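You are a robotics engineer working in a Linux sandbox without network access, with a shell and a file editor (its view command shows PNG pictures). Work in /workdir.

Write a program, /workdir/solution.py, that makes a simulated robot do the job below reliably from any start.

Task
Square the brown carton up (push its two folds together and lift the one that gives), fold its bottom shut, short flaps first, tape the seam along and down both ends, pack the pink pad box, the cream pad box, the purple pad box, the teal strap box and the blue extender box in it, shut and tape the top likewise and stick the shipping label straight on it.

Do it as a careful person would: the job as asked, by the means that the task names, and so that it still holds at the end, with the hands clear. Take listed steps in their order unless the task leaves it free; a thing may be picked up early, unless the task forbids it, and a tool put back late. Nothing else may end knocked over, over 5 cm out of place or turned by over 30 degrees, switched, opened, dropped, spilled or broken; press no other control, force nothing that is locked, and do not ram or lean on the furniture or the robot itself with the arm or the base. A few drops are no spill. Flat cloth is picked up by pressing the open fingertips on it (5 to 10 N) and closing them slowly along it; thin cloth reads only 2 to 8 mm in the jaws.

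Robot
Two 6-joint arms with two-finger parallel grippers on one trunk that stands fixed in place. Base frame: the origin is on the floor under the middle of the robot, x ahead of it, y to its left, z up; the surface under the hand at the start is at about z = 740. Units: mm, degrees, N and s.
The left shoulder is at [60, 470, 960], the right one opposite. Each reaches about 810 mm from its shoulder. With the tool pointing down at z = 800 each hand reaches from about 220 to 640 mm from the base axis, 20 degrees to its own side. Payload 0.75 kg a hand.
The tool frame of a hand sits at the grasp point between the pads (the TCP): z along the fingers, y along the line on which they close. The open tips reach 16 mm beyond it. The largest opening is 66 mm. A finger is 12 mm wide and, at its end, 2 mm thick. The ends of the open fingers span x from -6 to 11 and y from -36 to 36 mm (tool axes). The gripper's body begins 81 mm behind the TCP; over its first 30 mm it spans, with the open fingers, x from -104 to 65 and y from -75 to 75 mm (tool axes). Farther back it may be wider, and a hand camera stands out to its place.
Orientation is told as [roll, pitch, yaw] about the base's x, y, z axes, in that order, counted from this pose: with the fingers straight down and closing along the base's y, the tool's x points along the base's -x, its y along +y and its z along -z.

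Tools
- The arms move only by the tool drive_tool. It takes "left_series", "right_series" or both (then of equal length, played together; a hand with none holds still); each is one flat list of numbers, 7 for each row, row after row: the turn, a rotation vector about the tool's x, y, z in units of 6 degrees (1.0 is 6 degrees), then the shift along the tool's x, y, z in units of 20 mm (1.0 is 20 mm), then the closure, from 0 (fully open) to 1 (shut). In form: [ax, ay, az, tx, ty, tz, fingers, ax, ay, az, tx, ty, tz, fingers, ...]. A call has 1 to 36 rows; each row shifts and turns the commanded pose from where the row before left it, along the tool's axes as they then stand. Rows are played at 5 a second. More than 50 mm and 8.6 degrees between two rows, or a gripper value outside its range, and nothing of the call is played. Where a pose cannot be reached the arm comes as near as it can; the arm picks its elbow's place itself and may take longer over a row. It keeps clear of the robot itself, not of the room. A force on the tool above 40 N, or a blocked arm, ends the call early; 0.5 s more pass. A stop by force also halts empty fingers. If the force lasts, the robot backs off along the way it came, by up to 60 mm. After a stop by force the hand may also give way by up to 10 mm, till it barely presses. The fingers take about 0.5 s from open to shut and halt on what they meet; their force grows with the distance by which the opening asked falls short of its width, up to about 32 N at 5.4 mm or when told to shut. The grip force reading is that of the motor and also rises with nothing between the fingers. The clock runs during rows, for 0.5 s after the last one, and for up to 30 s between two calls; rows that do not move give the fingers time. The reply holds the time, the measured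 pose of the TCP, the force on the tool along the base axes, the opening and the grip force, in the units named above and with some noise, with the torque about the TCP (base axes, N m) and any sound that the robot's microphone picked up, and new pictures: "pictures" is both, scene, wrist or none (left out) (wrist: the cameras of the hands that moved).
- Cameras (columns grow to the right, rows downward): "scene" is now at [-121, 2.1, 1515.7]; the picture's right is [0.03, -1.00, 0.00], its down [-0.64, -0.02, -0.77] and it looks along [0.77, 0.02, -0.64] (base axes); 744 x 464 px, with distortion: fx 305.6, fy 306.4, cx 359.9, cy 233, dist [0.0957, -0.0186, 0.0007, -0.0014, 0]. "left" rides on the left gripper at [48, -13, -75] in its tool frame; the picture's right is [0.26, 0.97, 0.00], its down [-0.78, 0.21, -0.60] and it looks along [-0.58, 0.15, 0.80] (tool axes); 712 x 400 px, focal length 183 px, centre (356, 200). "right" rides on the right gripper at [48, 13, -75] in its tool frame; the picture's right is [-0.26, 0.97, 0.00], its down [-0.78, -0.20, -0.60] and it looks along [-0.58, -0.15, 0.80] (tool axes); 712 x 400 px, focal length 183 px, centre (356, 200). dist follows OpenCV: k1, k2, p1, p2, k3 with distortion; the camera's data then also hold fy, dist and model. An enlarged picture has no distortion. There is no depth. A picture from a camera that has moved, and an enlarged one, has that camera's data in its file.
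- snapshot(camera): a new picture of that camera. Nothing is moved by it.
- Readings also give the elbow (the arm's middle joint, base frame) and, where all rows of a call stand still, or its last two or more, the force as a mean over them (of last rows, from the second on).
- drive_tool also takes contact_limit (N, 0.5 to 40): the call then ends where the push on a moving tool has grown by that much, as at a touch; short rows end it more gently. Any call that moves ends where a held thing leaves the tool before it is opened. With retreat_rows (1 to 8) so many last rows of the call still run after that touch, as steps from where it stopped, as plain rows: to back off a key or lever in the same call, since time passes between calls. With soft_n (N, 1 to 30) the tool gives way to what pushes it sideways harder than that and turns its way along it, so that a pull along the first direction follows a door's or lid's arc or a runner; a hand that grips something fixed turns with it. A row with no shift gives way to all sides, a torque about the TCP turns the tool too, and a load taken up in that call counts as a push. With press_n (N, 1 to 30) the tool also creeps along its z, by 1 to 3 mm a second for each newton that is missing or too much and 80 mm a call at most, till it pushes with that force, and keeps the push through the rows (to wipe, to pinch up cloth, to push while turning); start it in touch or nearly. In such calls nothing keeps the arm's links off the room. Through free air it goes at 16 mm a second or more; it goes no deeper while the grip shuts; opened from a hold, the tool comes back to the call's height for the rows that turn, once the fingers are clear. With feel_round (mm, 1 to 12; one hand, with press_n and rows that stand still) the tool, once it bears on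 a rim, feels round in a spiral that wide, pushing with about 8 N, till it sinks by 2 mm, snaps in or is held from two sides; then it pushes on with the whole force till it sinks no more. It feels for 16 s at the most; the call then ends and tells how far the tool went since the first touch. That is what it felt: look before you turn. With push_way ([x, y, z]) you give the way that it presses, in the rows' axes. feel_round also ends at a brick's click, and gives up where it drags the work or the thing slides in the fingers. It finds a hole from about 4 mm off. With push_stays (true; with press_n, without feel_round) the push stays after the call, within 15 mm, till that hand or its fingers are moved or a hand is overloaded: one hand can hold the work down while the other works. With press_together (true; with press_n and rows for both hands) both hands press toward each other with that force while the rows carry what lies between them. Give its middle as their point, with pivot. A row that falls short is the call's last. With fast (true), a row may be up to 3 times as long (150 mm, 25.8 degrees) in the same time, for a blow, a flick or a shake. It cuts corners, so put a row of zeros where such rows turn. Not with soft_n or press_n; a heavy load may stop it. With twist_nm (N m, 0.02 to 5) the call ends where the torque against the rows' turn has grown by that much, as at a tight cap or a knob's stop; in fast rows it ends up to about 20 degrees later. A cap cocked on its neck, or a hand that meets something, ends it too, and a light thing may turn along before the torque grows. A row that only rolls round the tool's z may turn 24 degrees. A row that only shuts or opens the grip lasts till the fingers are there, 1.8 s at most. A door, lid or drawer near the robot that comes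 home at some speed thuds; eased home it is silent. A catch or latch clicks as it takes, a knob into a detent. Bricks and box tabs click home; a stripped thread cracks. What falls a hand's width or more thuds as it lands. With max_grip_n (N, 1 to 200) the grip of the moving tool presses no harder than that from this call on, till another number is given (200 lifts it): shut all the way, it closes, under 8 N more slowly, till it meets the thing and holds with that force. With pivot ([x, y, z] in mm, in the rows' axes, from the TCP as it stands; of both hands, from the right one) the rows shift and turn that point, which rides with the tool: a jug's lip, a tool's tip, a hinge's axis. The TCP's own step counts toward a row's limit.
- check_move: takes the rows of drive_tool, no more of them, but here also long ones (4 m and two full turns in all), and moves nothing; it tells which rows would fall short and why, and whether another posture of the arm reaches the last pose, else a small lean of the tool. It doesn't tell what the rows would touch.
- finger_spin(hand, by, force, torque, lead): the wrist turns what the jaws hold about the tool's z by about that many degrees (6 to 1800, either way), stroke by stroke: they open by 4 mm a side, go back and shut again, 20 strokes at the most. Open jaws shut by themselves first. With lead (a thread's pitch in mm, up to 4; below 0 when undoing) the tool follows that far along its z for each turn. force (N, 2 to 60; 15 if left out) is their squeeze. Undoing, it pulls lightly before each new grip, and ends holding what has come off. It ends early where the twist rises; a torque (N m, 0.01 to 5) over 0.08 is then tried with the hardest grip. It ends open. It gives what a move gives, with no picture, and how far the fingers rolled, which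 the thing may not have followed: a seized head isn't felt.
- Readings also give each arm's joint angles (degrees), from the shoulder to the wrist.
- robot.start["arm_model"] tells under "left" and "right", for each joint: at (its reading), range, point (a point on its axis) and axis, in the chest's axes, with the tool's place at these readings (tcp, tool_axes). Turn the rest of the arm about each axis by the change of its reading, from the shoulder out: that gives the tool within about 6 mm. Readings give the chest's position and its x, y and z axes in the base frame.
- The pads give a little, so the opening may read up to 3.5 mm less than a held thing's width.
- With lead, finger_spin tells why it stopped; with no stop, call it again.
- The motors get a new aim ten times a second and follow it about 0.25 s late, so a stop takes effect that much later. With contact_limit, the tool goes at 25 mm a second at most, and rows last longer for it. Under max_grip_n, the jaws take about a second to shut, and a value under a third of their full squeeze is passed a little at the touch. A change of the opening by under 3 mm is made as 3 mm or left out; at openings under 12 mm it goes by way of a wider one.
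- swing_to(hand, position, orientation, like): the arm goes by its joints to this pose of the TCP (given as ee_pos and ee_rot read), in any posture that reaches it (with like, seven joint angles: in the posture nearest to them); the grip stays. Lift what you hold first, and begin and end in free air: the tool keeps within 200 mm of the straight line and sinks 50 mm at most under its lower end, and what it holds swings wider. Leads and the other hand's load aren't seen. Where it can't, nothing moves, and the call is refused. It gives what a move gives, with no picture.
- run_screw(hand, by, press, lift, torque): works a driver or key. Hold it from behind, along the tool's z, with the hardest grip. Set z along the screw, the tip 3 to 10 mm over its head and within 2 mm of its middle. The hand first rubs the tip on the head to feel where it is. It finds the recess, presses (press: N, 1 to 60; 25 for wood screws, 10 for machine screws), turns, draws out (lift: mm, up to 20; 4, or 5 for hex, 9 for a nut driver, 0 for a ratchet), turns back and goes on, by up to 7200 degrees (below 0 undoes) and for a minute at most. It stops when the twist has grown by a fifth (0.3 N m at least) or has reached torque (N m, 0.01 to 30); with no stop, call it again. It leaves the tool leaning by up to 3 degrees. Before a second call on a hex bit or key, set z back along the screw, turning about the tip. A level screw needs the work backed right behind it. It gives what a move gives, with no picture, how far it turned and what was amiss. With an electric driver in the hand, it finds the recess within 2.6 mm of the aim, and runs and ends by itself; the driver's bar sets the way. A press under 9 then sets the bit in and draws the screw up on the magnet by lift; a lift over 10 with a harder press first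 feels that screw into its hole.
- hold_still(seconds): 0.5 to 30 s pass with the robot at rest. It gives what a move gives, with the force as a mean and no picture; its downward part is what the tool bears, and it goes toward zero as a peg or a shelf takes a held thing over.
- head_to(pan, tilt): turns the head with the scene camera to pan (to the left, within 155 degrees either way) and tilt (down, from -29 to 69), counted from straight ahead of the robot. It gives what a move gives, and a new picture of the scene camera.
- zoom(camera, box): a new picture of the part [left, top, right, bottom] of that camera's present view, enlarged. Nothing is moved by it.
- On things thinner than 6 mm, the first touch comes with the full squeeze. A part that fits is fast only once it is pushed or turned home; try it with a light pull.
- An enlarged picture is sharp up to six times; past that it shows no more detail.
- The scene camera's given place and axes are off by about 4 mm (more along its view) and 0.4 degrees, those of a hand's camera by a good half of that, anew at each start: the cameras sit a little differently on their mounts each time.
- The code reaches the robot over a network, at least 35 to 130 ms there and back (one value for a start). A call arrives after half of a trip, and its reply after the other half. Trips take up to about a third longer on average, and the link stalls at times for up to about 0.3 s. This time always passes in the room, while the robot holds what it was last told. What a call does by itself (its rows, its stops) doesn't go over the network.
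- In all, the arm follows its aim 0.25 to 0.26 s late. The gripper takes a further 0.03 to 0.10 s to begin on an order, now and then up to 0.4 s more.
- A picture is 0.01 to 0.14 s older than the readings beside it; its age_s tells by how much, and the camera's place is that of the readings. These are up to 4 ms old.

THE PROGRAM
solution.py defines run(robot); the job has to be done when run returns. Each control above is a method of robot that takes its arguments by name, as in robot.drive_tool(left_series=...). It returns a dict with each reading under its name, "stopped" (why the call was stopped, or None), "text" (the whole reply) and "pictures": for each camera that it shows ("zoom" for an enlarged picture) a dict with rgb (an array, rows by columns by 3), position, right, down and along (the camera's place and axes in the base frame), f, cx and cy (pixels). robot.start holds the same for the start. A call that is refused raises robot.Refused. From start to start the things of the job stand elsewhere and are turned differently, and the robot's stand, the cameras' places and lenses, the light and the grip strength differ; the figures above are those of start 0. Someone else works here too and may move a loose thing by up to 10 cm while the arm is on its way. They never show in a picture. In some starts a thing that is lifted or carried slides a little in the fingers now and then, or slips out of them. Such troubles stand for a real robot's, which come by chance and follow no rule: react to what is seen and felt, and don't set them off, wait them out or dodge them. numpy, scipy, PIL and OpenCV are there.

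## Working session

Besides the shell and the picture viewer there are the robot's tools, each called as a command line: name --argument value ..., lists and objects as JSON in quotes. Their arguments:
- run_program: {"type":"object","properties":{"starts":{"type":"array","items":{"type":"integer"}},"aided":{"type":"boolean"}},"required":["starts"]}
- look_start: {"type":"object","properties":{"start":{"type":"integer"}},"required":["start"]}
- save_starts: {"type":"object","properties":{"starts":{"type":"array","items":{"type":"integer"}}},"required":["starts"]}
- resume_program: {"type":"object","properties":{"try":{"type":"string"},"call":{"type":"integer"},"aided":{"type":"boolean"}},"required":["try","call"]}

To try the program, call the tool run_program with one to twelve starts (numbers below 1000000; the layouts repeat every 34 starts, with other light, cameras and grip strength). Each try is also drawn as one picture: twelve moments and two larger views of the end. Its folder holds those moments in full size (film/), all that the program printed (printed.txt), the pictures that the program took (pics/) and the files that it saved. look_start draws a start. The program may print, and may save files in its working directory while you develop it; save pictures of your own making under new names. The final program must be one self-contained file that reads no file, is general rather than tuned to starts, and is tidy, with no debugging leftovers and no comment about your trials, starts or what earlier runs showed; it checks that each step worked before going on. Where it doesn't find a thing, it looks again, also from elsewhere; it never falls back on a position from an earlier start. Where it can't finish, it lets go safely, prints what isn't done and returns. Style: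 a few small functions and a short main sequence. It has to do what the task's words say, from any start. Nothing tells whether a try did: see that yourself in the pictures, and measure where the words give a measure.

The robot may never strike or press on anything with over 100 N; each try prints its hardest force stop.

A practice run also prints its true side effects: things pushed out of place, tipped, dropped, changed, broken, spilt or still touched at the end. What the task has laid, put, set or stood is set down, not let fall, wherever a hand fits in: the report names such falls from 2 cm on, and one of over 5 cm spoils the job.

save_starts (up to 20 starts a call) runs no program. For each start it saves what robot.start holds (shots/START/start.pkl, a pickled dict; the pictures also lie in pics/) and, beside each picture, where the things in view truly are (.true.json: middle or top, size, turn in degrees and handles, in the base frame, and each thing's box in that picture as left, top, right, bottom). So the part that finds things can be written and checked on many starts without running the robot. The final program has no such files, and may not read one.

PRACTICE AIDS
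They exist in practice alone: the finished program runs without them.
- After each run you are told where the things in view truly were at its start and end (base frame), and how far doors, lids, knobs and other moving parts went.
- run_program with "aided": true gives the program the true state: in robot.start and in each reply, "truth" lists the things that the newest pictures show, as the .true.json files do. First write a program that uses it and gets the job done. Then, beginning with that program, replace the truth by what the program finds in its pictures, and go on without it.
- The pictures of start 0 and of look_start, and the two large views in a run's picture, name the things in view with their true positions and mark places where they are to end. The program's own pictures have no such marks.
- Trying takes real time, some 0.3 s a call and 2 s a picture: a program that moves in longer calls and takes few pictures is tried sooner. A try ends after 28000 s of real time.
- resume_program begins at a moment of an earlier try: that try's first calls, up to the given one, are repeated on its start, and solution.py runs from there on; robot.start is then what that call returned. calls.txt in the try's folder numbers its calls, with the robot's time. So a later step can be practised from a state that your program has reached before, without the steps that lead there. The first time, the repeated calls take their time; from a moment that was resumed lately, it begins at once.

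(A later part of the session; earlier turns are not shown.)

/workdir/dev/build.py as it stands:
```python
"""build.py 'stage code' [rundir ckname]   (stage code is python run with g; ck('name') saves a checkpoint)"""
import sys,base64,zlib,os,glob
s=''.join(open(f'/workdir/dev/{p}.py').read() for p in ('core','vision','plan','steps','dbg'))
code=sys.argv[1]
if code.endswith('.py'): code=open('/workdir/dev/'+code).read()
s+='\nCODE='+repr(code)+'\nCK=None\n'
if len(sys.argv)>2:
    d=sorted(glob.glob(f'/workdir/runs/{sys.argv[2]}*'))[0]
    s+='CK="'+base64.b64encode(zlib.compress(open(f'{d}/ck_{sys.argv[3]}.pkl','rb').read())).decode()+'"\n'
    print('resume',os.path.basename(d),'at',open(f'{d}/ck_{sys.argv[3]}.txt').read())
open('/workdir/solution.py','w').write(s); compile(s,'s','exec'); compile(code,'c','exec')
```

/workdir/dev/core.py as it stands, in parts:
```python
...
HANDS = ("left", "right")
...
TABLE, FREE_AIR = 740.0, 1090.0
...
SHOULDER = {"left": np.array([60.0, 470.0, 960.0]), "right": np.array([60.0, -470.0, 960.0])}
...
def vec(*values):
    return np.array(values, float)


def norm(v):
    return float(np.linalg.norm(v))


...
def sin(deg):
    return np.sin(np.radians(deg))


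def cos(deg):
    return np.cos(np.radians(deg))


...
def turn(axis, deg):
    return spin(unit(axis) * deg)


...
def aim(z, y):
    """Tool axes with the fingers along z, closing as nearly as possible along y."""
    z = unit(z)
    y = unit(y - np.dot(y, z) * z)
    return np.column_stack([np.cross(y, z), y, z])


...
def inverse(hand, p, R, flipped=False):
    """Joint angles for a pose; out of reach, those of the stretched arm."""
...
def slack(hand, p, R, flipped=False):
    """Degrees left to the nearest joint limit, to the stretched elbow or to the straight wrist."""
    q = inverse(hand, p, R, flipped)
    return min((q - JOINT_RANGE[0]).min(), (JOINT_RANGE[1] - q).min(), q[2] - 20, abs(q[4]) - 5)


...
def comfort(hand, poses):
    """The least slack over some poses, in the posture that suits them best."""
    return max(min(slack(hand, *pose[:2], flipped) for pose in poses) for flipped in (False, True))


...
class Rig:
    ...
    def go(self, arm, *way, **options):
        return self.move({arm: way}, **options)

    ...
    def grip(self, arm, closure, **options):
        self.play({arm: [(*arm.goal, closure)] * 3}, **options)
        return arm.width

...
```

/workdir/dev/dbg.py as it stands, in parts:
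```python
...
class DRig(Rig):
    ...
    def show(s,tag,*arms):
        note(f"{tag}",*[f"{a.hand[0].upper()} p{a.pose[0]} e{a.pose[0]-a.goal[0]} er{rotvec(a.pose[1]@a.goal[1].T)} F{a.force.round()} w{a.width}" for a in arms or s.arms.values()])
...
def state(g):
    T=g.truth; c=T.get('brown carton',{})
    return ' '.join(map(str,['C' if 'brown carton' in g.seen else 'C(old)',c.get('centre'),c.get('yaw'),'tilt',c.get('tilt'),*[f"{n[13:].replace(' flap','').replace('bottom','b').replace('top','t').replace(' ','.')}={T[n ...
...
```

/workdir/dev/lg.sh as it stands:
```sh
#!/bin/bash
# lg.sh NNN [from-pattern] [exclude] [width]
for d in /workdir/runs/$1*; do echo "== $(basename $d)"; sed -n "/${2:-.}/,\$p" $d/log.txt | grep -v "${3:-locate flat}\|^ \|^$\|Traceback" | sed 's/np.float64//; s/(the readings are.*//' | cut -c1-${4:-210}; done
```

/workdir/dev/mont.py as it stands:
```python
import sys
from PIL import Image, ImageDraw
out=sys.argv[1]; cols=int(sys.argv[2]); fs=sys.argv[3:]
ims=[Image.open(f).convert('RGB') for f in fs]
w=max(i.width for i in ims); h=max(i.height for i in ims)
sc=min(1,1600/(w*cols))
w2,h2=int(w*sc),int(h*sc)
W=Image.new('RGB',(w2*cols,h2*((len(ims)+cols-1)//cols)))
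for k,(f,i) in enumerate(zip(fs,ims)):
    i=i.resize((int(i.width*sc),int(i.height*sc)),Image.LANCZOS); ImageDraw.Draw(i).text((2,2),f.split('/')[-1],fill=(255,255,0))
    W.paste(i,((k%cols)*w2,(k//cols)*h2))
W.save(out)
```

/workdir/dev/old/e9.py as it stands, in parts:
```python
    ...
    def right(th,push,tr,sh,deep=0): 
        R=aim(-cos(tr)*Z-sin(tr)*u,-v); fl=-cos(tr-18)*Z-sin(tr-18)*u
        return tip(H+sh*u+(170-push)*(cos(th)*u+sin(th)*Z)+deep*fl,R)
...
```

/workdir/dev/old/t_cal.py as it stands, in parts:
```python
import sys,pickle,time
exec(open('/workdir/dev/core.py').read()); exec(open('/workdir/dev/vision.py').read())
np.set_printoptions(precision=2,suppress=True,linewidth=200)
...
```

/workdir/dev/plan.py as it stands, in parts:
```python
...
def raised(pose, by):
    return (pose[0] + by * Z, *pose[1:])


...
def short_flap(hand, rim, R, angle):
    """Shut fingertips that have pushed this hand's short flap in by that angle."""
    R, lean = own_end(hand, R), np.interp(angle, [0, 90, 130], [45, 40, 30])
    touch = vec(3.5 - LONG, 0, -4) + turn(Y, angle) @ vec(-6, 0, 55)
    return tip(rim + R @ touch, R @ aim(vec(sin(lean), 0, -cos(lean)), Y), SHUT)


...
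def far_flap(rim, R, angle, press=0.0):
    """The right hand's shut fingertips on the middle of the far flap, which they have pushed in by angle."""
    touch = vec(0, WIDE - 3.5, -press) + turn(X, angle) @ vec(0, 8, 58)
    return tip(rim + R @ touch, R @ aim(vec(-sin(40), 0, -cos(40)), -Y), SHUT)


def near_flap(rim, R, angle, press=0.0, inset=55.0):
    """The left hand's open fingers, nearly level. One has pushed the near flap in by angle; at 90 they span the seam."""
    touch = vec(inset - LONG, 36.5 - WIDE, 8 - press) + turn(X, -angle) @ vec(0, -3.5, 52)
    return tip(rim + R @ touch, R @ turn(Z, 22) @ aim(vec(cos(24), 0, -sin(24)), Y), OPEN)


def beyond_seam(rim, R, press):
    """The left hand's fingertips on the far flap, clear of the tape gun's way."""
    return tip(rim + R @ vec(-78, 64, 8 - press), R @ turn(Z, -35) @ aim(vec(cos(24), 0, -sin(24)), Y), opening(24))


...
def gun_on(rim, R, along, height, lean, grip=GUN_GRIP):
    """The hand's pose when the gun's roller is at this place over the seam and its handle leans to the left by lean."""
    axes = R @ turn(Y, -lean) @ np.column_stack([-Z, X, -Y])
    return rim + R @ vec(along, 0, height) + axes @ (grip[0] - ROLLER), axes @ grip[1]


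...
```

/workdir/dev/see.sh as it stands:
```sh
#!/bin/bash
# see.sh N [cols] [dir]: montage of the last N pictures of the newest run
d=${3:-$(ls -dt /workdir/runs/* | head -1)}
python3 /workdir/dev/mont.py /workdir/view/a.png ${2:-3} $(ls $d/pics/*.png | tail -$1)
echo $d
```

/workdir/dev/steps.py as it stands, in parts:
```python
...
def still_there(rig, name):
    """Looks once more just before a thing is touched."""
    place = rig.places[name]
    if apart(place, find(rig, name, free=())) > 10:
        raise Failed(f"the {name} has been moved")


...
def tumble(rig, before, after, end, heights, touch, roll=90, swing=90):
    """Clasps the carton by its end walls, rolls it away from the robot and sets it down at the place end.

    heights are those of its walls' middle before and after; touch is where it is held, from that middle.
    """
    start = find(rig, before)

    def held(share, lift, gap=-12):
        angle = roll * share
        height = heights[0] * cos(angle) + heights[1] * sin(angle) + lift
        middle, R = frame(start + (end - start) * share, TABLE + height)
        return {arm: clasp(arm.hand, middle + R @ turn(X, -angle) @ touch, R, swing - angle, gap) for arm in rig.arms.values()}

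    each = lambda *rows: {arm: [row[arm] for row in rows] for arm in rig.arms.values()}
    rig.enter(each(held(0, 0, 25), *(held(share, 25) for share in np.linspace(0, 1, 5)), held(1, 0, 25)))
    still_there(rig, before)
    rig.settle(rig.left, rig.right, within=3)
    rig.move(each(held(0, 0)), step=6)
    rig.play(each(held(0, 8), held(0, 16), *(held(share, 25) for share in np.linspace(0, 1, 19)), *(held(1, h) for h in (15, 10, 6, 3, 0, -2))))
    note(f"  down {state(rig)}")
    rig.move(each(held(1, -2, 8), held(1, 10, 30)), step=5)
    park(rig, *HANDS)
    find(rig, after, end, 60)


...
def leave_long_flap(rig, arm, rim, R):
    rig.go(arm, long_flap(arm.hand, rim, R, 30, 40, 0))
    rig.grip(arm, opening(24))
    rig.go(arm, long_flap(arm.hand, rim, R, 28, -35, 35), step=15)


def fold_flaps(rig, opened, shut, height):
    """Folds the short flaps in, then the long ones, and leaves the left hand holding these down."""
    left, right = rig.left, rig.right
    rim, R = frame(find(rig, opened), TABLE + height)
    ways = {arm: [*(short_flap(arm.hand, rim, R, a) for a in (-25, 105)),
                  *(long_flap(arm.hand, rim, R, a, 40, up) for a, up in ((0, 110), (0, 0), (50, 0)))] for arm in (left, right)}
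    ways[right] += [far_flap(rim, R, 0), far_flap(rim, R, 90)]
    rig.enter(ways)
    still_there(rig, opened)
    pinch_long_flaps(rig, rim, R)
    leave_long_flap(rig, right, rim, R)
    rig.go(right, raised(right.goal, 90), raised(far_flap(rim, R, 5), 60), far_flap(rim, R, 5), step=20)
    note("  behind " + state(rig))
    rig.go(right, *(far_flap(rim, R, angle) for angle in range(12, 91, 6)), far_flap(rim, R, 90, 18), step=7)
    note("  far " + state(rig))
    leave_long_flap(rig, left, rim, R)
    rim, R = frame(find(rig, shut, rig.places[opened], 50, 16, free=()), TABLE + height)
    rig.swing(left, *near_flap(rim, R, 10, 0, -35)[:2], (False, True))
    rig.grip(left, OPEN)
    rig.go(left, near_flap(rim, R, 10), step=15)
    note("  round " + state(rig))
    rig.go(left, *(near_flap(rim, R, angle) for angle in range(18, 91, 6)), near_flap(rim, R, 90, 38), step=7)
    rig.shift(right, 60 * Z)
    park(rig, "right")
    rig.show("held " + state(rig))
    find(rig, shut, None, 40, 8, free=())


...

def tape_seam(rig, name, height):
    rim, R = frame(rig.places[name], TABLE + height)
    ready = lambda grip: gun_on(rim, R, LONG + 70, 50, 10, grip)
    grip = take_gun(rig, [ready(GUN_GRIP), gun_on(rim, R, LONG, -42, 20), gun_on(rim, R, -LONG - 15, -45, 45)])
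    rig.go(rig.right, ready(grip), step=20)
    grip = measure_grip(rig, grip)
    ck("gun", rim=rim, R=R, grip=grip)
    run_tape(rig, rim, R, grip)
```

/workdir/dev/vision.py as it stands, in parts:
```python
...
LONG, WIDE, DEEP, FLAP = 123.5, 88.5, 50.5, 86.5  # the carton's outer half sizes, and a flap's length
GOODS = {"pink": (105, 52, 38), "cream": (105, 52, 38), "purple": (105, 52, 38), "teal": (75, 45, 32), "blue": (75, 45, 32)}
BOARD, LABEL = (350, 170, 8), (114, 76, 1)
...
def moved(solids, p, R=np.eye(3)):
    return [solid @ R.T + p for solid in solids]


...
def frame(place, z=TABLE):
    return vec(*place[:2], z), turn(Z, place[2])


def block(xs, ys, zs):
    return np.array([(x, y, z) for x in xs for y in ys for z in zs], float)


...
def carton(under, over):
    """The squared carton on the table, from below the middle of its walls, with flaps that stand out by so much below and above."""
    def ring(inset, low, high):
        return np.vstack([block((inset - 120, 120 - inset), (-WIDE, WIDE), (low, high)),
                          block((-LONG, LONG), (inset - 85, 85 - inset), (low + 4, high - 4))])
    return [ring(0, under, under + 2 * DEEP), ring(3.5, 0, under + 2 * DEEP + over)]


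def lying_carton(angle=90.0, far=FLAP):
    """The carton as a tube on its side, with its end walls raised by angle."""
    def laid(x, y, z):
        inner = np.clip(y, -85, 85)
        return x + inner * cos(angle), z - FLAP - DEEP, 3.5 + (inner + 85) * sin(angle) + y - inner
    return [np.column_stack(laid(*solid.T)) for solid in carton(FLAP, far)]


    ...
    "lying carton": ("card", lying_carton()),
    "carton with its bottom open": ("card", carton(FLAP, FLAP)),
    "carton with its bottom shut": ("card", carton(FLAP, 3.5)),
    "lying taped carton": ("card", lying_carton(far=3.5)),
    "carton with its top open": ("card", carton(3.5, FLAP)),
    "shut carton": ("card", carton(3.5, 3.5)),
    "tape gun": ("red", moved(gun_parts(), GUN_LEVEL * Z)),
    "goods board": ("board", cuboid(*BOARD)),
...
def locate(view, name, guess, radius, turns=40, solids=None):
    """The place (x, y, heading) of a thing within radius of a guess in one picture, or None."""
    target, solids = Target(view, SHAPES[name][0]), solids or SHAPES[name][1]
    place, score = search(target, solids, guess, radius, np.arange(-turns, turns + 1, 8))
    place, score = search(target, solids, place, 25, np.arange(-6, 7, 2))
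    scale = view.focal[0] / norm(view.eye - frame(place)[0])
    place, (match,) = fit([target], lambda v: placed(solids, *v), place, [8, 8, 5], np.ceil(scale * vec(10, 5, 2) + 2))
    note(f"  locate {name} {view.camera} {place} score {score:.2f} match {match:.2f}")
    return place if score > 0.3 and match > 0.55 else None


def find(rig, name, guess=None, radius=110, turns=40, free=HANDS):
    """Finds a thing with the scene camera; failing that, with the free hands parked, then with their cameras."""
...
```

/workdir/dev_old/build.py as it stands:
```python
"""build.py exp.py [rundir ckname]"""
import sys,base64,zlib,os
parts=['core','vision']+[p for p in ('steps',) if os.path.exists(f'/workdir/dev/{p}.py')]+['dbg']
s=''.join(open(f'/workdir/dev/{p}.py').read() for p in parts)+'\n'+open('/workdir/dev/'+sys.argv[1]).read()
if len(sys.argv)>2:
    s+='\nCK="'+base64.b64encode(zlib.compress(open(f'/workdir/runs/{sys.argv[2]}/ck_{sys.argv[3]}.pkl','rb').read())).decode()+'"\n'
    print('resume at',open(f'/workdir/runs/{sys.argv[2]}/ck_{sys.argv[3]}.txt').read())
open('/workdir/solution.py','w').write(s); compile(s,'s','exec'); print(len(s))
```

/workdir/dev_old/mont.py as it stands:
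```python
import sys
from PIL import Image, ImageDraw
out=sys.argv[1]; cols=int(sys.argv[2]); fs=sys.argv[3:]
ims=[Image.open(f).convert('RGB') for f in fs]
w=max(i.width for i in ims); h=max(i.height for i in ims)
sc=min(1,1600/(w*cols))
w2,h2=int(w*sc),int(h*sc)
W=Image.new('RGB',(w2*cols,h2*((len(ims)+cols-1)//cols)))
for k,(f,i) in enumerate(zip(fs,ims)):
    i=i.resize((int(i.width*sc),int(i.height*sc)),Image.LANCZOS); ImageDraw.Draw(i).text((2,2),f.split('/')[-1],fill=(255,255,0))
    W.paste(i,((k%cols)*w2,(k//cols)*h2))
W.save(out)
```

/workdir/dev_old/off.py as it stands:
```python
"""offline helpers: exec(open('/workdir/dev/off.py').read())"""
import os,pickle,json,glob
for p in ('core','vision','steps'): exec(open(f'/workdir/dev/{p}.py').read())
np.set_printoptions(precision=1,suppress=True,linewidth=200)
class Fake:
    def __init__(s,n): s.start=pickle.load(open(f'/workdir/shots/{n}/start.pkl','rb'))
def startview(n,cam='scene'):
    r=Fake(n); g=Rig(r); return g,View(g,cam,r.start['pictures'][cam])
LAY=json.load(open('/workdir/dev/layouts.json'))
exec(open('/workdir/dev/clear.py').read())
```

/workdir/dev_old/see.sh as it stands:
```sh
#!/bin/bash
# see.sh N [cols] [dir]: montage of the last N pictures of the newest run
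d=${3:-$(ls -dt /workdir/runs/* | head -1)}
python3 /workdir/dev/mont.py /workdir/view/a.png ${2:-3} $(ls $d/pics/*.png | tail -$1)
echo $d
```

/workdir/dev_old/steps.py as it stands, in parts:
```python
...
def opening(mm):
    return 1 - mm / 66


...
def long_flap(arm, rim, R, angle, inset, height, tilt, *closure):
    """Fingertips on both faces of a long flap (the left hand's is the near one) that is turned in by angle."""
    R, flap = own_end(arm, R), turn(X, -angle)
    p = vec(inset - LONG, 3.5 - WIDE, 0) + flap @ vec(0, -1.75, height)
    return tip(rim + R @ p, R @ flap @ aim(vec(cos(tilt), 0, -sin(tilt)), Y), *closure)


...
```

View /workdir/view/a.png

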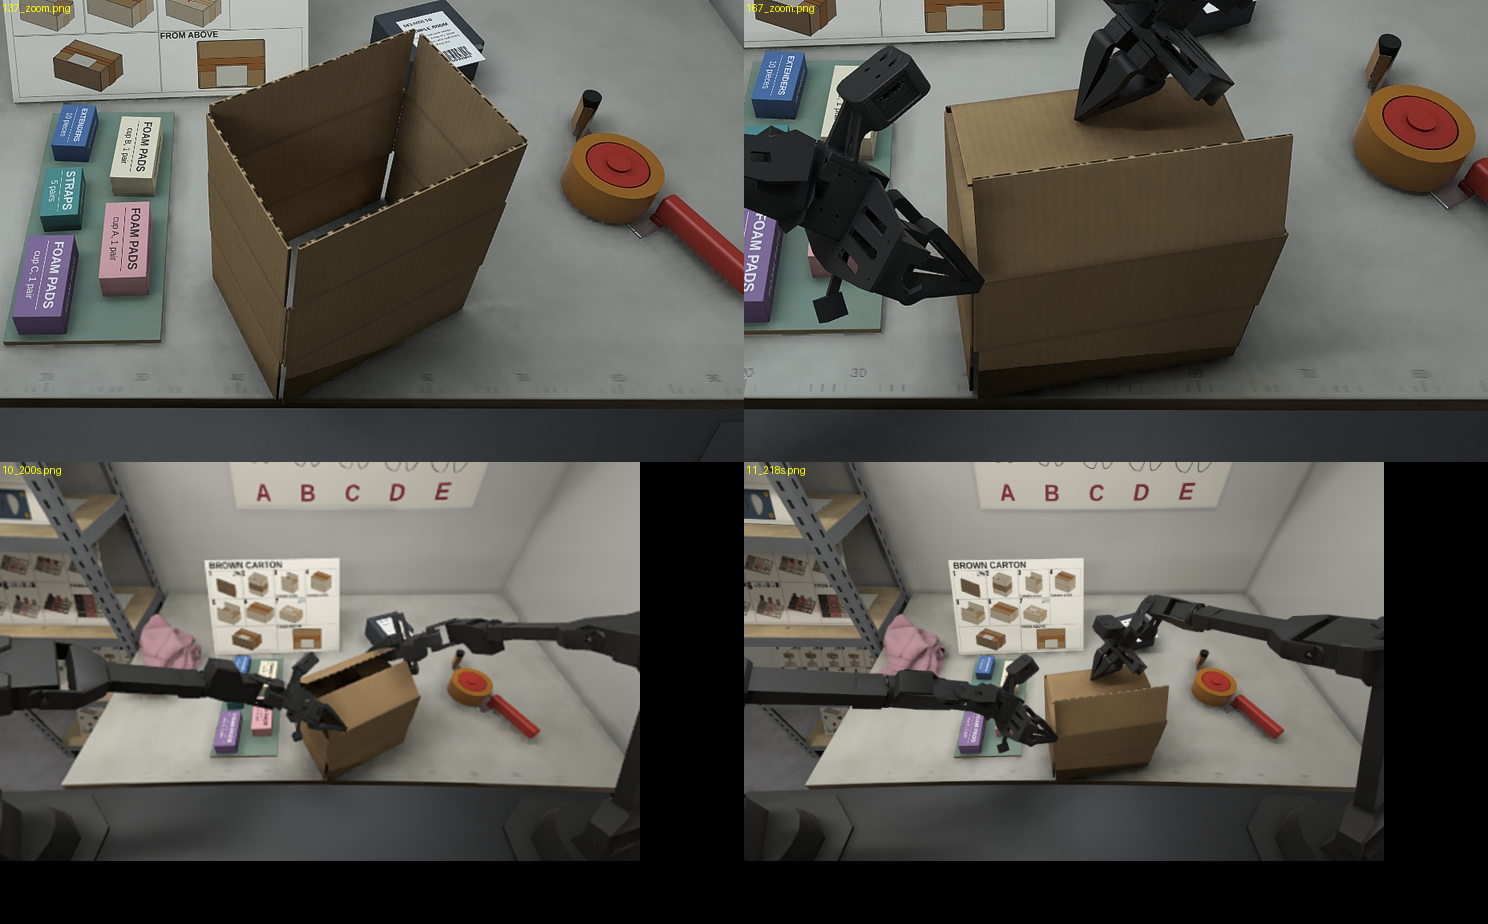

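```bash
cd /workdir && python3 - <<'E'
import re
p='dev/vision.py'; s=open(p).read()
s=s.replace('''def lying_carton(angle=90.0''','''def ajar_flap(under):
    """The near long flap, standing a little inward."""
    return moved([block((3.5 - LONG, LONG - 3.5), (-3.5, 0), (0, FLAP))], vec(0, 3.5 - WIDE, under + 2 * DEEP), turn(X, -22))


def lying_carton(angle=90.0''')
s=s.replace('''    "carton with its bottom open": ("card", carton(FLAP, FLAP)),
    "carton with its bottom shut": ("card", carton(FLAP, 3.5)),
    "lying taped carton": ("card", lying_carton(far=3.5)),
    "carton with its top open": ("card", carton(3.5, FLAP)),
    "shut carton": ("card", carton(3.5, 3.5)),
''','''    "lying taped carton": ("card", lying_carton(far=3.5)),
    **{f"carton with its {side} {state}": ("card", solids) for side, under in UNDER.items() for state, solids in (
        ("open", carton(under, FLAP)), ("ajar", carton(under, 3.5) + ajar_flap(under)), ("shut", carton(under, 3.5)))},
''')
s=s.replace('''GOODS = {"pink"''','''UNDER = {"bottom": FLAP, "top": 3.5}  # how high its walls are off the table with this side up
GOODS = {"pink"''')
s=s.replace("score > 0.3 and match > 0.55 else","score > 0.3 and score + match > 1.1 else")
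open(p,'w').write(s)
p='dev/steps.py'; s=open(p).read()
s=s.replace('''    rig.go(arm, long_flap(arm.hand, rim, R, 30, 40, 0))
    rig.grip(arm, opening(24))
    rig.go(arm, long_flap(arm.hand, rim, R, 28, -35, 35), step=15)
''','''    rig.go(arm, long_flap(arm.hand, rim, R, 24, 40, 0))
    rig.show("back " + state(rig), arm)
    rig.grip(arm, opening(24))
    rig.show("open " + state(rig), arm)
    rig.go(arm, long_flap(arm.hand, rim, R, 22, 35, 45), step=10)
    rig.show("up " + state(rig), arm)
    rig.go(arm, long_flap(arm.hand, rim, R, 22, -35, 80), step=15)
    rig.show("out " + state(rig), arm)
''')
s=s.replace('''def fold_flaps(rig, opened, shut, height):''','''def find_rim(rig, side, state, *args, **options):
    """The middle of the carton's rim and its axes, with this side up and its flaps in this state."""
    place = rig.places["carton"] = find(rig, f"carton with its {side} {state}", rig.places["carton"], *args, **options)
    return frame(place, TABLE + UNDER[side] + 2 * DEEP)


def fold_flaps(rig, side):''')
s=s.replace('''rim, R = frame(find(rig, opened), TABLE + height)''','''rim, R = find_rim(rig, side, "open")''')
s=s.replace('''still_there(rig, opened)''','''still_there(rig, f"carton with its {side} open")''')
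s=s.replace('''rim, R = frame(find(rig, shut, rig.places[opened], 50, 16, free=()), TABLE + height)''','''rim, R = find_rim(rig, side, "ajar", 50, 16, free=())''')
s=s.replace('''    find(rig, shut, None, 40, 8, free=())''','''    return find_rim(rig, side, "shut", 40, 8, free=())''')
s=s.replace('''def tape_seam(rig, name, height):
    rim, R = frame(rig.places[name], TABLE + height)
''','''def tape_seam(rig, rim, R):
''')
s=s.replace('''    find(rig, after, end, 60)
''','''    rig.places["carton"] = find(rig, after, end, 60)
''')
s=s.replace("rig.go(right, raised(right.goal, 90), raised(far_flap","rig.go(right, raised(right.goal, 45), raised(far_flap")
open(p,'w').write(s)
E
grep -n "score > 0.3" dev/vision.py; grep -h "locate" runs/053*/log.txt | awk '{print $(NF-2), $NF, $3,$4}' | sort | head -12
python3 dev/build.py "g.places['carton']=g.places['carton with its bottom open']; rim,R=fold_flaps(g,'bottom'); ck('held',rim=rim,R=R); tape_seam(g,rim,R)" 053_start5 up
```

```text
208:    return place if score > 0.3 and score + match > 1.1 else None
0.56 0.72 goods board
0.62 0.88 goods board
0.62 0.92 goods board
0.72 1.00 teal left
0.77 0.72 teal scene
0.79 0.75 carton with
0.80 0.46 teal scene
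0.80 0.46 teal scene
0.80 0.92 label scene
0.81 0.90 teal scene
0.82 0.67 carton with
0.82 0.68 carton with
resume 053_start5 at 112 163.8
```

```bash
cd /workdir && grep "locate teal" runs/053*/log.txt; sed -i 's/score > 0.3 and score + match > 1.1 else/score > 0.3 and match > (0.45 if "carton" in name else 0.55) else/' dev/vision.py; python3 dev/build.py "g.places['carton']=g.places['carton with its bottom open']; rim,R=fold_flaps(g,'bottom'); ck('held',rim=rim,R=R); tape_seam(g,rim,R)" 053_start5 up
```

```text
runs/053_start16/log.txt:[45]   locate teal scene [445.5 362.8  -1.4] score 0.77 match 0.72
runs/053_start32/log.txt:[42]   locate teal scene [443.4  89.9   3.8] score 0.81 match 0.90
runs/053_start5/log.txt:[42]   locate teal scene [481.2 207.3   4. ] score 0.80 match 0.46
runs/053_start5/log.txt:[45]   locate teal scene [481.1 207.3   4.1] score 0.80 match 0.46
runs/053_start5/log.txt:[48]   locate teal left [481.7 204.1   3.3] score 0.72 match 1.00
resume 053_start5 at 112 163.8
```

resume_program --try "053_start5" --call 112 --aided true

```text
start 5: the program ran to its end; ended at 264 s after 53 calls; force stops 0; side effects: order carton back bottom is still touched; order carton front bottom is still touched; order gun is still touched; picture: runs/055_start5/film.png
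truly, at the start (base frame, mm): brown carton middle [427.0, -69.0, 742.0], turned -77.0 degrees; pink pad box middle [396.0, 121.0, 767.0], turned -177.0 degrees; brown carton inside top [383.0, -79.0, 828.0], turned -77.0 degrees; cream pad box middle [541.0, 123.0, 767.0], turned 178.0 degrees; purple pad box middle [350.0, 206.0, 767.0], turned -179.0 degrees; teal strap box middle [473.0, 208.0, 764.0], turned -176.0 degrees; blue extender box middle [584.0, 210.0, 764.0], turned 177.0 degrees; shipping label middle [717.0, -289.0, 815.0], turned -70.0 degrees; goods board middle [465.0, 165.0, 744.0], turned 91.0 degrees; brown carton back bottom flap middle [372.0, -256.0, 752.0], turned to 0.0 degrees (shut 90.0, open 0.0); brown carton back wall middle [464.0, -235.0, 752.0], turned to 178.0 degrees (shut 90.0, open 0.0); brown carton front bottom flap middle [335.0, -90.0, 742.0], turned to 0.0 degrees (shut 90.0, open 0.0); brown carton left bottom flap middle [331.0, -55.0, 749.0], turned to 0.0 degrees (shut 90.0, open 0.0); brown carton left wall middle [419.0, -35.0, 749.0], turned to 2.0 degrees (shut 90.0, open 0.0); brown carton back top flap middle [555.0, -215.0, 752.0], turned to 0.0 degrees (shut 90.0, open 0.0); brown carton front top flap middle [518.0, -49.0, 742.0], turned to 0.0 degrees (shut 90.0, open 0.0)
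truly, at the end (base frame, mm): brown carton middle [273.0, -154.0, 876.0], turned -67.0 degrees; pink pad box middle [398.0, 123.0, 767.0], turned -178.0 degrees; brown carton inside top [353.0, -120.0, 921.0], turned -67.0 degrees; cream pad box middle [541.0, 124.0, 767.0], turned 178.0 degrees; purple pad box middle [350.0, 207.0, 767.0], turned -179.0 degrees; teal strap box middle [473.0, 209.0, 764.0], turned -176.0 degrees; blue extender box middle [585.0, 210.0, 764.0], turned 177.0 degrees; shipping label middle [717.0, -289.0, 815.0], turned -70.0 degrees; brown carton left bottom flap middle [322.0, -46.0, 923.0], turned to 90.0 degrees (shut 90.0, open 0.0); red tape gun middle [442.0, -331.0, 1114.0], turned -68.0 degrees; brown carton left wall middle [304.0, -6.0, 876.0], turned to 91.1 degrees (shut 90.0, open 0.0); brown carton front bottom flap middle [313.0, -137.0, 927.0], turned to 90.3 degrees (shut 90.0, open 0.0); brown carton back bottom flap middle [392.0, -100.0, 927.0], turned to 90.3 degrees (shut 90.0, open 0.0); brown carton right bottom flap middle [382.0, -191.0, 923.0], turned to 90.0 degrees (shut 90.0, open 0.0); brown carton left top flap middle [304.0, -7.0, 786.0], turned to -0.0 degrees (shut 90.0, open 0.0); brown carton front top flap middle [273.0, -154.0, 783.0], turned to 0.3 degrees (shut 90.0, open 0.0)
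truly, parts that move: brown carton back bottom flap turns from 90 (shut) to 0 (open) degrees: 0 at the start, -1.5 to 90.3 on the way, 90.3 at the end; brown carton back wall turns from 90 (shut) to 0 (open) degrees: 178 at the start, 88.9 to 178 on the way, 88.9 at the end; brown carton front bottom flap turns from 90 (shut) to 0 (open) degrees: 0 at the start, -1.5 to 90.3 on the way, 90.3 at the end; brown carton left bottom flap turns from 90 (shut) to 0 (open) degrees: 0 at the start, 0 to 97.7 on the way, 90 at the end; brown carton left wall turns from 90 (shut) to 0 (open) degrees: 2 at the start, 2 to 91.1 on the way, 91.1 at the end; brown carton back top flap turns from 90 (shut) to 0 (open) degrees: 0 at the start, 0 to 2 on the way, 1.7 at the end; brown carton front top flap turns from 90 (shut) to 0 (open) degrees: 0 at the start, 0 to 1.7 on the way, 0.3 at the end; brown carton right bottom flap turns from 90 (shut) to 0 (open) degrees: -0 at the start, -0 to 102.8 on the way, 90 at the end
EXC Failed('a move was cut short: out of reach')
```

```bash
cd /workdir && dev/lg.sh 055 . "xxxx" 260; dev/see.sh 4 2
```

```text
== 055_start5
[113]   locate carton with its bottom open scene [ 363.1 -120.1  -61.7] score 0.86 match 0.67
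[119]   locate carton with its bottom open scene [ 363.1 -120.   -61.7] score 0.83 match 0.71
[121]   short C [281.0, -154.0, 876.0] -62.0 tilt 90 back.wall=92 left.b=90 left.wall=88 right.b=102 right.wall=88
[128]   rolled C [285.0, -152.0, 876.0] -61.0 tilt 90 back.b=49 back.wall=92 front.b=48 left.b=92 left.wall=88 right.b=92 right.wall=88
[129] back C [286.0, -152.0, 876.0] -61.0 tilt 90 back.b=27 back.wall=92 front.b=49 left.b=92 left.wall=88 right.b=88 right.wall=88 R p[ 481.7 -163.8  944.6] e[1.4 0.8 6.1] er[ 0.4 -0.7 -0.3] F[-14.  -5.   6.] w3.0
[130] open C [280.0, -154.0, 876.0] -62.0 tilt 90 back.b=25 back.wall=91 front.b=49 left.b=92 left.wall=89 right.b=96 right.wall=89 R p[ 482.6 -163.4  944.5] e[2.3 1.2 6. ] er[ 0.4 -0.4 -0.3] F[-6. -2.  7.] w23.3
[131] up C [278.0, -155.0, 876.0] -63.0 tilt 90 back.b=25 back.wall=91 front.b=50 left.b=92 left.wall=89 right.b=87 right.wall=89 R p[ 470.9 -179.8  974.6] e[ 2.7 -2.9 -5.8] er[-0.6 -0.  -0.5] F[ 5.  3. -6.] w23.7
[132] out C [278.0, -155.0, 876.0] -63.0 tilt 90 back.b=25 front.b=50 left.b=91 left.wall=89 right.b=87 right.wall=89 R p[ 492.3 -247.8 1005.9] e[ 2.4 -3.2 -6.9] er[-0.4  0.3 -0.3] F[-2.  1. -7.] w23.7
[133]   behind C [278.0, -155.0, 876.0] -63.0 tilt 90 back.b=25 back.wall=91 front.b=50 left.b=91 left.wall=89 right.b=87
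[134]   far C [272.0, -156.0, 876.0] -65.0 tilt 90 back.b=90 back.wall=90 front.b=51 left.b=91 left.wall=90 right.b=90 right.wall=90
[135] back C [273.0, -156.0, 876.0] -65.0 tilt 90 back.b=90 back.wall=90 front.b=26 left.b=90 left.wall=90 right.b=90 right.wall=90 L p[246.8 -74.2 940.8] e[0.8 1.3 2.3] er[-0.   0.2  0.2] F[-2.  7.  2.] w3.0
[136] open C [274.0, -155.0, 876.0] -66.0 tilt 90 back.b=90 back.wall=89 front.b=26 left.b=91 left.wall=91 right.b=90 right.wall=91 L p[242.3 -76.7 942.2] e[-3.6 -1.2  3.7] er[-0.1  0.1  0. ] F[-3.  1.  0.] w23.3
[137] up C [274.0, -155.0, 876.0] -66.0 tilt 90 back.b=90 back.wall=89 front.b=26 left.b=90 left.wall=91 right.b=90 right.wall=91 L p[259.2 -60.5 964.4] e[  1.1   2.8 -16. ] er[1.6 0.9 0.4] F[-0. -1. -9.] w23.7
[138] out C [274.0, -155.0, 876.0] -66.0 tilt 90 back.b=90 back.wall=89 front.b=26 left.b=90 left.wall=91 right.b=90 right.wall=91 L p[238.4   8.1 998.5] e[  2.1   3.6 -14.4] er[1.5 0.6 0.7] F[  5. -14.  -2.] w23.7
[139]   locate carton with its bottom ajar scene [ 355.2 -120.9  -65. ] score 0.82 match 0.71
[142]   round C [274.0, -155.0, 876.0] -66.0 tilt 90 back.b=90 back.wall=89 front.b=26 left.b=90 left.wall=91 right.b=90 right.wall=91
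[148] held C [273.0, -154.0, 876.0] -67.0 tilt 90 back.b=90 back.wall=89 front.b=90 left.b=90 left.wall=91 right.b=90 L p[319.8 -54.6 940.7] e[ 4.2 -5.8 33.2] er[-2.7 -3.1 -0.3] F[ 0.  0. 20.] w65.9 R p[ 220.7 -400.  1100.8] e[0.7 0.  0.8] er[ 0.2 -0.4 -0.1] F
[149]   locate carton with its bottom shut scene [ 353.  -120.7  -66.2] score 0.79 match 0.69
[149] CK held t=239.4 C [273.0, -154.0, 876.0] -67.0 tilt 90 back.b=90 back.wall=89 front.b=90 left.b=90 left.wall=91 right.b=90
[150]   locate tape gun scene [ 505.7 -476.4   26.6] score 0.85 match 0.94
[153]   locate tape gun scene [ 505.6 -476.5   26.6] score 0.85 match 0.94
[162]   lifted pivot -14.8 O-err [  2.8   5.  -21.5] w 21.5 
[163]   grip [ -3.7  -0.3  -1.2   1.2 -15.3   0.3] 0.88
[164]   ! drive_tool ['right hand out of reach, approached as far as the arm can: row 23 (row 23: joint 6 at its end (1 is at the shoulder); short by 5.0 mm and 3.0 degrees)']
[164] EXC  in run
<run_path>.Failed: a move was cut short: out of reach
[164] at exc L p[321.1 -54.  940.7] e[ 5.4 -5.2 33.2] er[-2.8 -3.3 -0.1] F[-0.  1. 20.] w65.9 R p[ 433.3 -309.3 1155.2] e[0. 0. 0.] er[0. 0. 0.] F[ -9.  -7. -14.] w21.5
[164] C [273.0, -154.0, 876.0] -67.0 tilt 90 back.b=90 back.wall=89 front.b=90 left.b=90 left.wall=91 right.b=90
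/workdir/runs/055_start5
```

View /workdir/view/a.png

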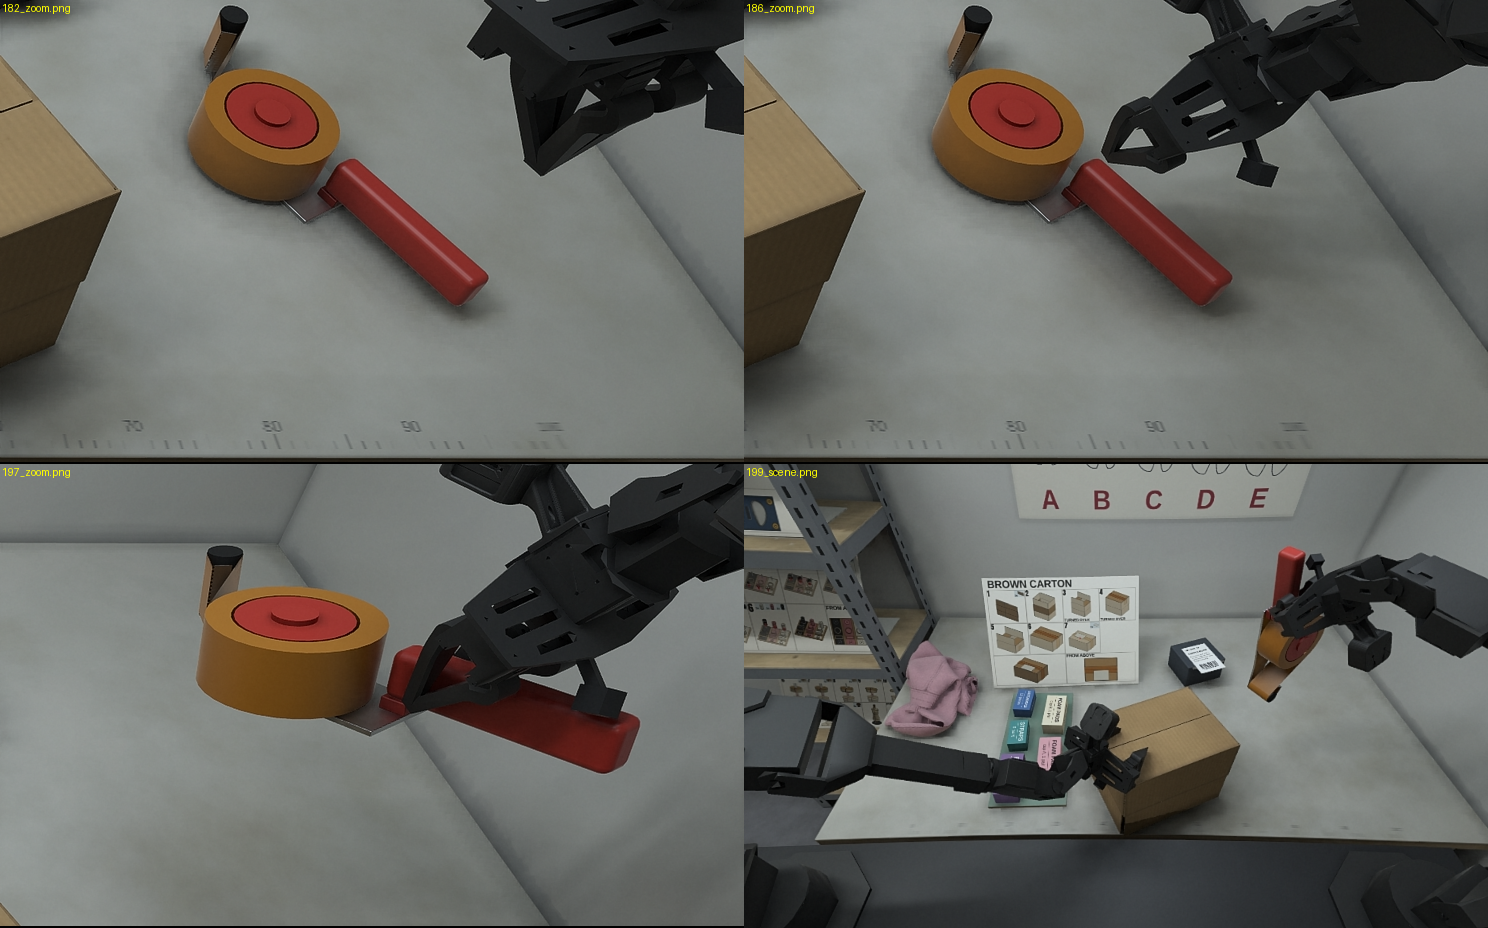

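```bash
cd /workdir && cat > /tmp/a.py <<'E'
exec(open('/workdir/dev/off.py').read())
def G(L): return vec(-80,-27,-2), aim(vec(sin(L),0,-cos(L)),Y)
AT=[(LONG+70,50,10),(LONG+20,-42,20),(LONG-25,12,10),(30,12,5),(-LONG+15,12,40),(-LONG-14,-48,45),(-LONG-14,-48,25)]
for place in ((353,-120,-66),(400,-180,-75),(380,-200,-90)):
  for h in (187.5,104.5):
    rim,R=frame(place,TABLE+h)
    for L in (25,40):
        print(place,h,L)
        for fl in (False,True):
            print('  ',fl,' '.join(f"{slack('right',*gun_on(rim,R,*a,G(L)),fl):4.0f}" for a in AT), [tuple(inverse('right',*gun_on(rim,R,*a,G(L)),fl)[3:].round().astype(int).tolist()) for a in AT[::2]])
E
python3 /tmp/a.py
```

```text
(353, -120, -66) 187.5 25
   False    8   28   28   33   38   24   43 [(-22, 25, -167), (-60, 33, -121), (-71, 80, -133), (-70, 69, -112)]
   True   17   28   28   33   25   23   36 [(158, -25, 13), (120, -33, 59), (109, -80, 47), (110, -69, 68)]
(353, -120, -66) 187.5 40
   False    2   39   31   40    8   -8   38 [(-16, 47, -173), (-35, 48, -144), (-61, 98, -151), (-54, 81, -127)]
   True   11   39   30   32    7   -8   24 [(164, -47, 7), (145, -48, 36), (119, -98, 29), (126, -81, 53)]
(353, -120, -66) 104.5 25
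   False    6   30   23   28   34   19   38 [(-56, 11, -131), (-89, 28, -88), (-74, 75, -120), (-76, 65, -98)]
   True    6   30   23   28   30   19   38 [(124, -11, 49), (91, -28, 92), (106, -75, 60), (104, -65, 82)]
(353, -120, -66) 104.5 40
   False   11   31   31   33   26    7   35 [(-22, 31, -164), (-48, 36, -128), (-61, 88, -134), (-57, 73, -115)]
   True   17   31   31   33   17    7   32 [(158, -31, 16), (132, -36, 52), (119, -88, 46), (123, -73, 65)]
(400, -180, -75) 187.5 25
   False    4   27   27   32   40   27   46 [(-18, 24, -171), (-59, 32, -122), (-72, 79, -132), (-71, 69, -111)]
   True   13   27   27   32   26   23   36 [(162, -24, 9), (121, -32, 58), (108, -79, 48), (109, -69, 69)]
(400, -180, -75) 187.5 40
   False   -0   39   29   39   18   -8   40 [(-14, 46, -175), (-35, 48, -146), (-61, 96, -147), (-54, 80, -125)]
   True    9   39   30   31    9   -8   25 [(166, -46, 5), (145, -48, 34), (119, -96, 33), (126, -80, 55)]
(400, -180, -75) 104.5 25
   False    5   29   22   28   36   22   40 [(-49, 10, -139), (-89, 27, -88), (-75, 75, -118), (-76, 65, -97)]
   True    5   29   22   28   30   22   40 [(131, -10, 41), (91, -27, 92), (105, -75, 62), (104, -65, 83)]
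(400, -180, -75) 104.5 40
   False    7   30   30   33   29   12   37 [(-20, 31, -168), (-47, 35, -129), (-61, 87, -132), (-57, 72, -114)]
   True   15   30   30   33   18   12   33 [(160, -31, 12), (133, -35, 51), (119, -87, 48), (123, -72, 66)]
(380, -200, -90) 187.5 25
   False   40   46   52   54   24   -6   37 [(-51, 45, -132), (-67, 57, -106), (-71, 93, -137), (-68, 82, -112)]
   True   40   46   48   46   12   -6   23 [(129, -45, 48), (113, -57, 74), (109, -93, 43), (112, -82, 68)]
(380, -200, -90) 187.5 40
   False   28   57   51   59   -8   -8   26 [(-34, 59, -147), (-46, 64, -124), (-65, 110, -152), (-55, 94, -124)]
   True   29   42   41   40   -8   -8   11 [(146, -59, 33), (134, -64, 56), (115, -110, 28), (125, -94, 56)]
(380, -200, -90) 104.5 25
   False   32   37   43   49   27    8   32 [(-68, 37, -110), (-79, 51, -85), (-71, 88, -122), (-70, 78, -99)]
   True   32   37   43   49   17    8   27 [(112, -37, 70), (101, -51, 95), (109, -88, 58), (110, -78, 81)]
(380, -200, -90) 104.5 40
   False   40   46   48   49    7   -8   29 [(-41, 47, -135), (-54, 53, -109), (-61, 103, -138), (-55, 85, -112)]
   True   36   46   48   49    2   -8   20 [(139, -47, 45), (126, -53, 71), (119, -103, 42), (125, -85, 68)]
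```

```bash
cd /workdir && cat > /tmp/a.py <<'E'
exec(open('/workdir/dev/off.py').read())
def G(L,a=-80): return vec(a,-27,-2), aim(vec(sin(L),0,-cos(L)),Y)
def reach(p,R): return norm(p-200*R[:,2]-SHOULDER['right'])
for h in (187.5,104.5):
  for yaw in (-50,-60,-70,-80):
    print(h,yaw)
    for x in (320,360,400):
        out=[]
        for y in (-100,-140,-180,-220,-260):
            rim,R=frame((x,y,yaw),TABLE+h)
            r=[comfort('right',[gun_on(rim,R,*a,G(40,-75))]) for a in ((LONG+20,-42,20),(-LONG-14,-20,43),(-LONG-14,-45,43))]
            l=[comfort('left',[beyond_seam(rim,R,0)]),comfort('left',[near_flap(rim,R,0),near_flap(rim,R,90)])]
            c=[comfort(hd,[short_flap(hd,rim,R,105),long_flap(hd,rim,R,0,40,100),long_flap(hd,rim,R,50,40,0)]+([far_flap(rim,R,25)] if hd=='right' else [])) for hd in HANDS]
            out.append(' '.join(f'{v:3.0f}' for v in [r[0],min(r[1:])]+l+c))
        print('  ',x,' | '.join(out))
E
python3 /tmp/a.py
```

```text
187.5 -50
   320  26  34  31  43  14   2 |  23  41  27  36  11   2 |  19  44  23  27   8   1 |  11  45  20  15  -8  -0 |  20  45  17  -8  -8   2
   360  23  34  33  40  17  -8 |  20  39  29  36  14  -1 |  10  44  26  27  11  -3 |  17  47  23  14  -8  -4 |  19  49  21  -8  -8  -2
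   400  21  32  35  36  20  -8 |  15  37  32  35  17  -8 |  11  41  29  26  15  -8 |  17  44  26  11  -8  -8 |  19  47  24  -8  -8  -8
187.5 -60
   320  37  -8  41  33  24  13 |  34  31  38  33  23  11 |  30  36  35  34  21   9 |  26  38  33  28  19   7 |  13  40  27  16  -8   4
   360  33  -8  43  29  25   6 |  29  31  39  29  26   6 |  25  40  34  30  24   5 |  21  43  29  27  22   3 |   7  45  22  15  -8   0
   400  30  -8  38  25  27  -8 |  26  30  34  25  30   1 |  22  38  29  26  28  -2 |  17  42  23  26  17  -3 |  13  46  16  11  -8  -5
187.5 -70
   320  49  -8  41  23  24  22 |  46  -8  37  22  27  20 |  42  27  32  22  33  17 |  38  31  26  22  27  14 |  33  34  19  23  12  11
   360  44  -8  36  19  26  18 |  41  -8  31  18  30  16 |  36  26  26  17  32  14 |  32  35  20  18  23  11 |  27  38  10  20  -8   8
   400  41  -8  30  14  29  12 |  36  -8  25  13  32  11 |  32  23  19  13  27   9 |  27  37  11  14  16   6 |  23  42  -8  17  -8   4
187.5 -80
   320  60  -8  33  14  27  30 |  57  -8  28  13  29  28 |  51  -8  22  11  32  25 |  46  23  14   9  26  21 |  42  27  -8   9   8  17
   360  56  -8  26   9  30  28 |  53  -8  21   9  31  25 |  49  -8  14   6  30  22 |  45  22  -8   5  20  19 |  39  30  -8   6  -8  15
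   400  52  -8  19   5  33  23 |  48  -8  11   4  33  21 |  44  -8  -8   2  25  18 |  39  16  -8   0   7  15 |  34  33  -8   4  -8  12
104.5 -50
   320  16  29  37  34  18  13 |  12  37  33  28  19  13 |   6  43  29  21  14  12 |   1  50  24  11   9  13 |   3  52  20  -8  -8  14
   360  12  30  37  33  17   5 |   8  37  33  28  19   6 |   2  44  29  21  15   6 |  -1  50  25  10  11   7 |   4  56  20  -8  -8   9
   400  10  30  34  32  18  -8 |   5  37  30  26  21  -8 |   1  44  26  20  17  -1 |   1  50  22   9  11   2 |   5  56  16  -8  -8   3
104.5 -60
   320  29  16  36  37  11  23 |  25  27  33  33  17  21 |  19  35  29  27  23  20 |  13  42  24  21  20  18 |   6  46  19  12  10  18
   360  24  16  33  34  13  17 |  20  27  29  32  18  16 |  14  35  25  26  24  15 |   8  42  20  20  18  13 |   2  48  14  11   4  13
   400  21  16  28  30  15   9 |  16  27  25  28  20   9 |  11  35  21  25  22   9 |   5  42  15  18  13   7 |  -0  48   8   9  -8   7
104.5 -70
   320  41  -8  31  30  11  32 |  38  13  27  29  15  30 |  33  25  23  26  20  27 |  28  34  18  24  22  24 |  20  40  11  18  11  23
   360  36  -8  26  27  13  28 |  32  13  23  25  16  26 |  27  25  18  22  21  23 |  22  33  12  20  18  21 |  15  40   3  16   5  18
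   400  32  -8  21  23  15  22 |  28   9  17  21  18  21 |  23  24  12  18  22  19 |  17  32   4  16  13  17 |  11  39 -10  14  -8  14
104.5 -80
   320  53  -8  24  24  13  37 |  46  -8  19  21  15  38 |  40  12  14  19  18  35 |  34  25   7  15  21  31 |  29  33 -10  12  10  29
   360  48  -8  18  21  16  37 |  45  -8  13  18  18  35 |  41   7   7  15  21  32 |  35  23  -9  12  16  29 |  29  32 -10   8   0  25
   400  44  -8  11  18  20  33 |  40  -8   4  14  22  31 |  36  -8 -10  11  19  28 |  31  21 -10   7  10  25 |  24  30 -10   3  -8  22
```

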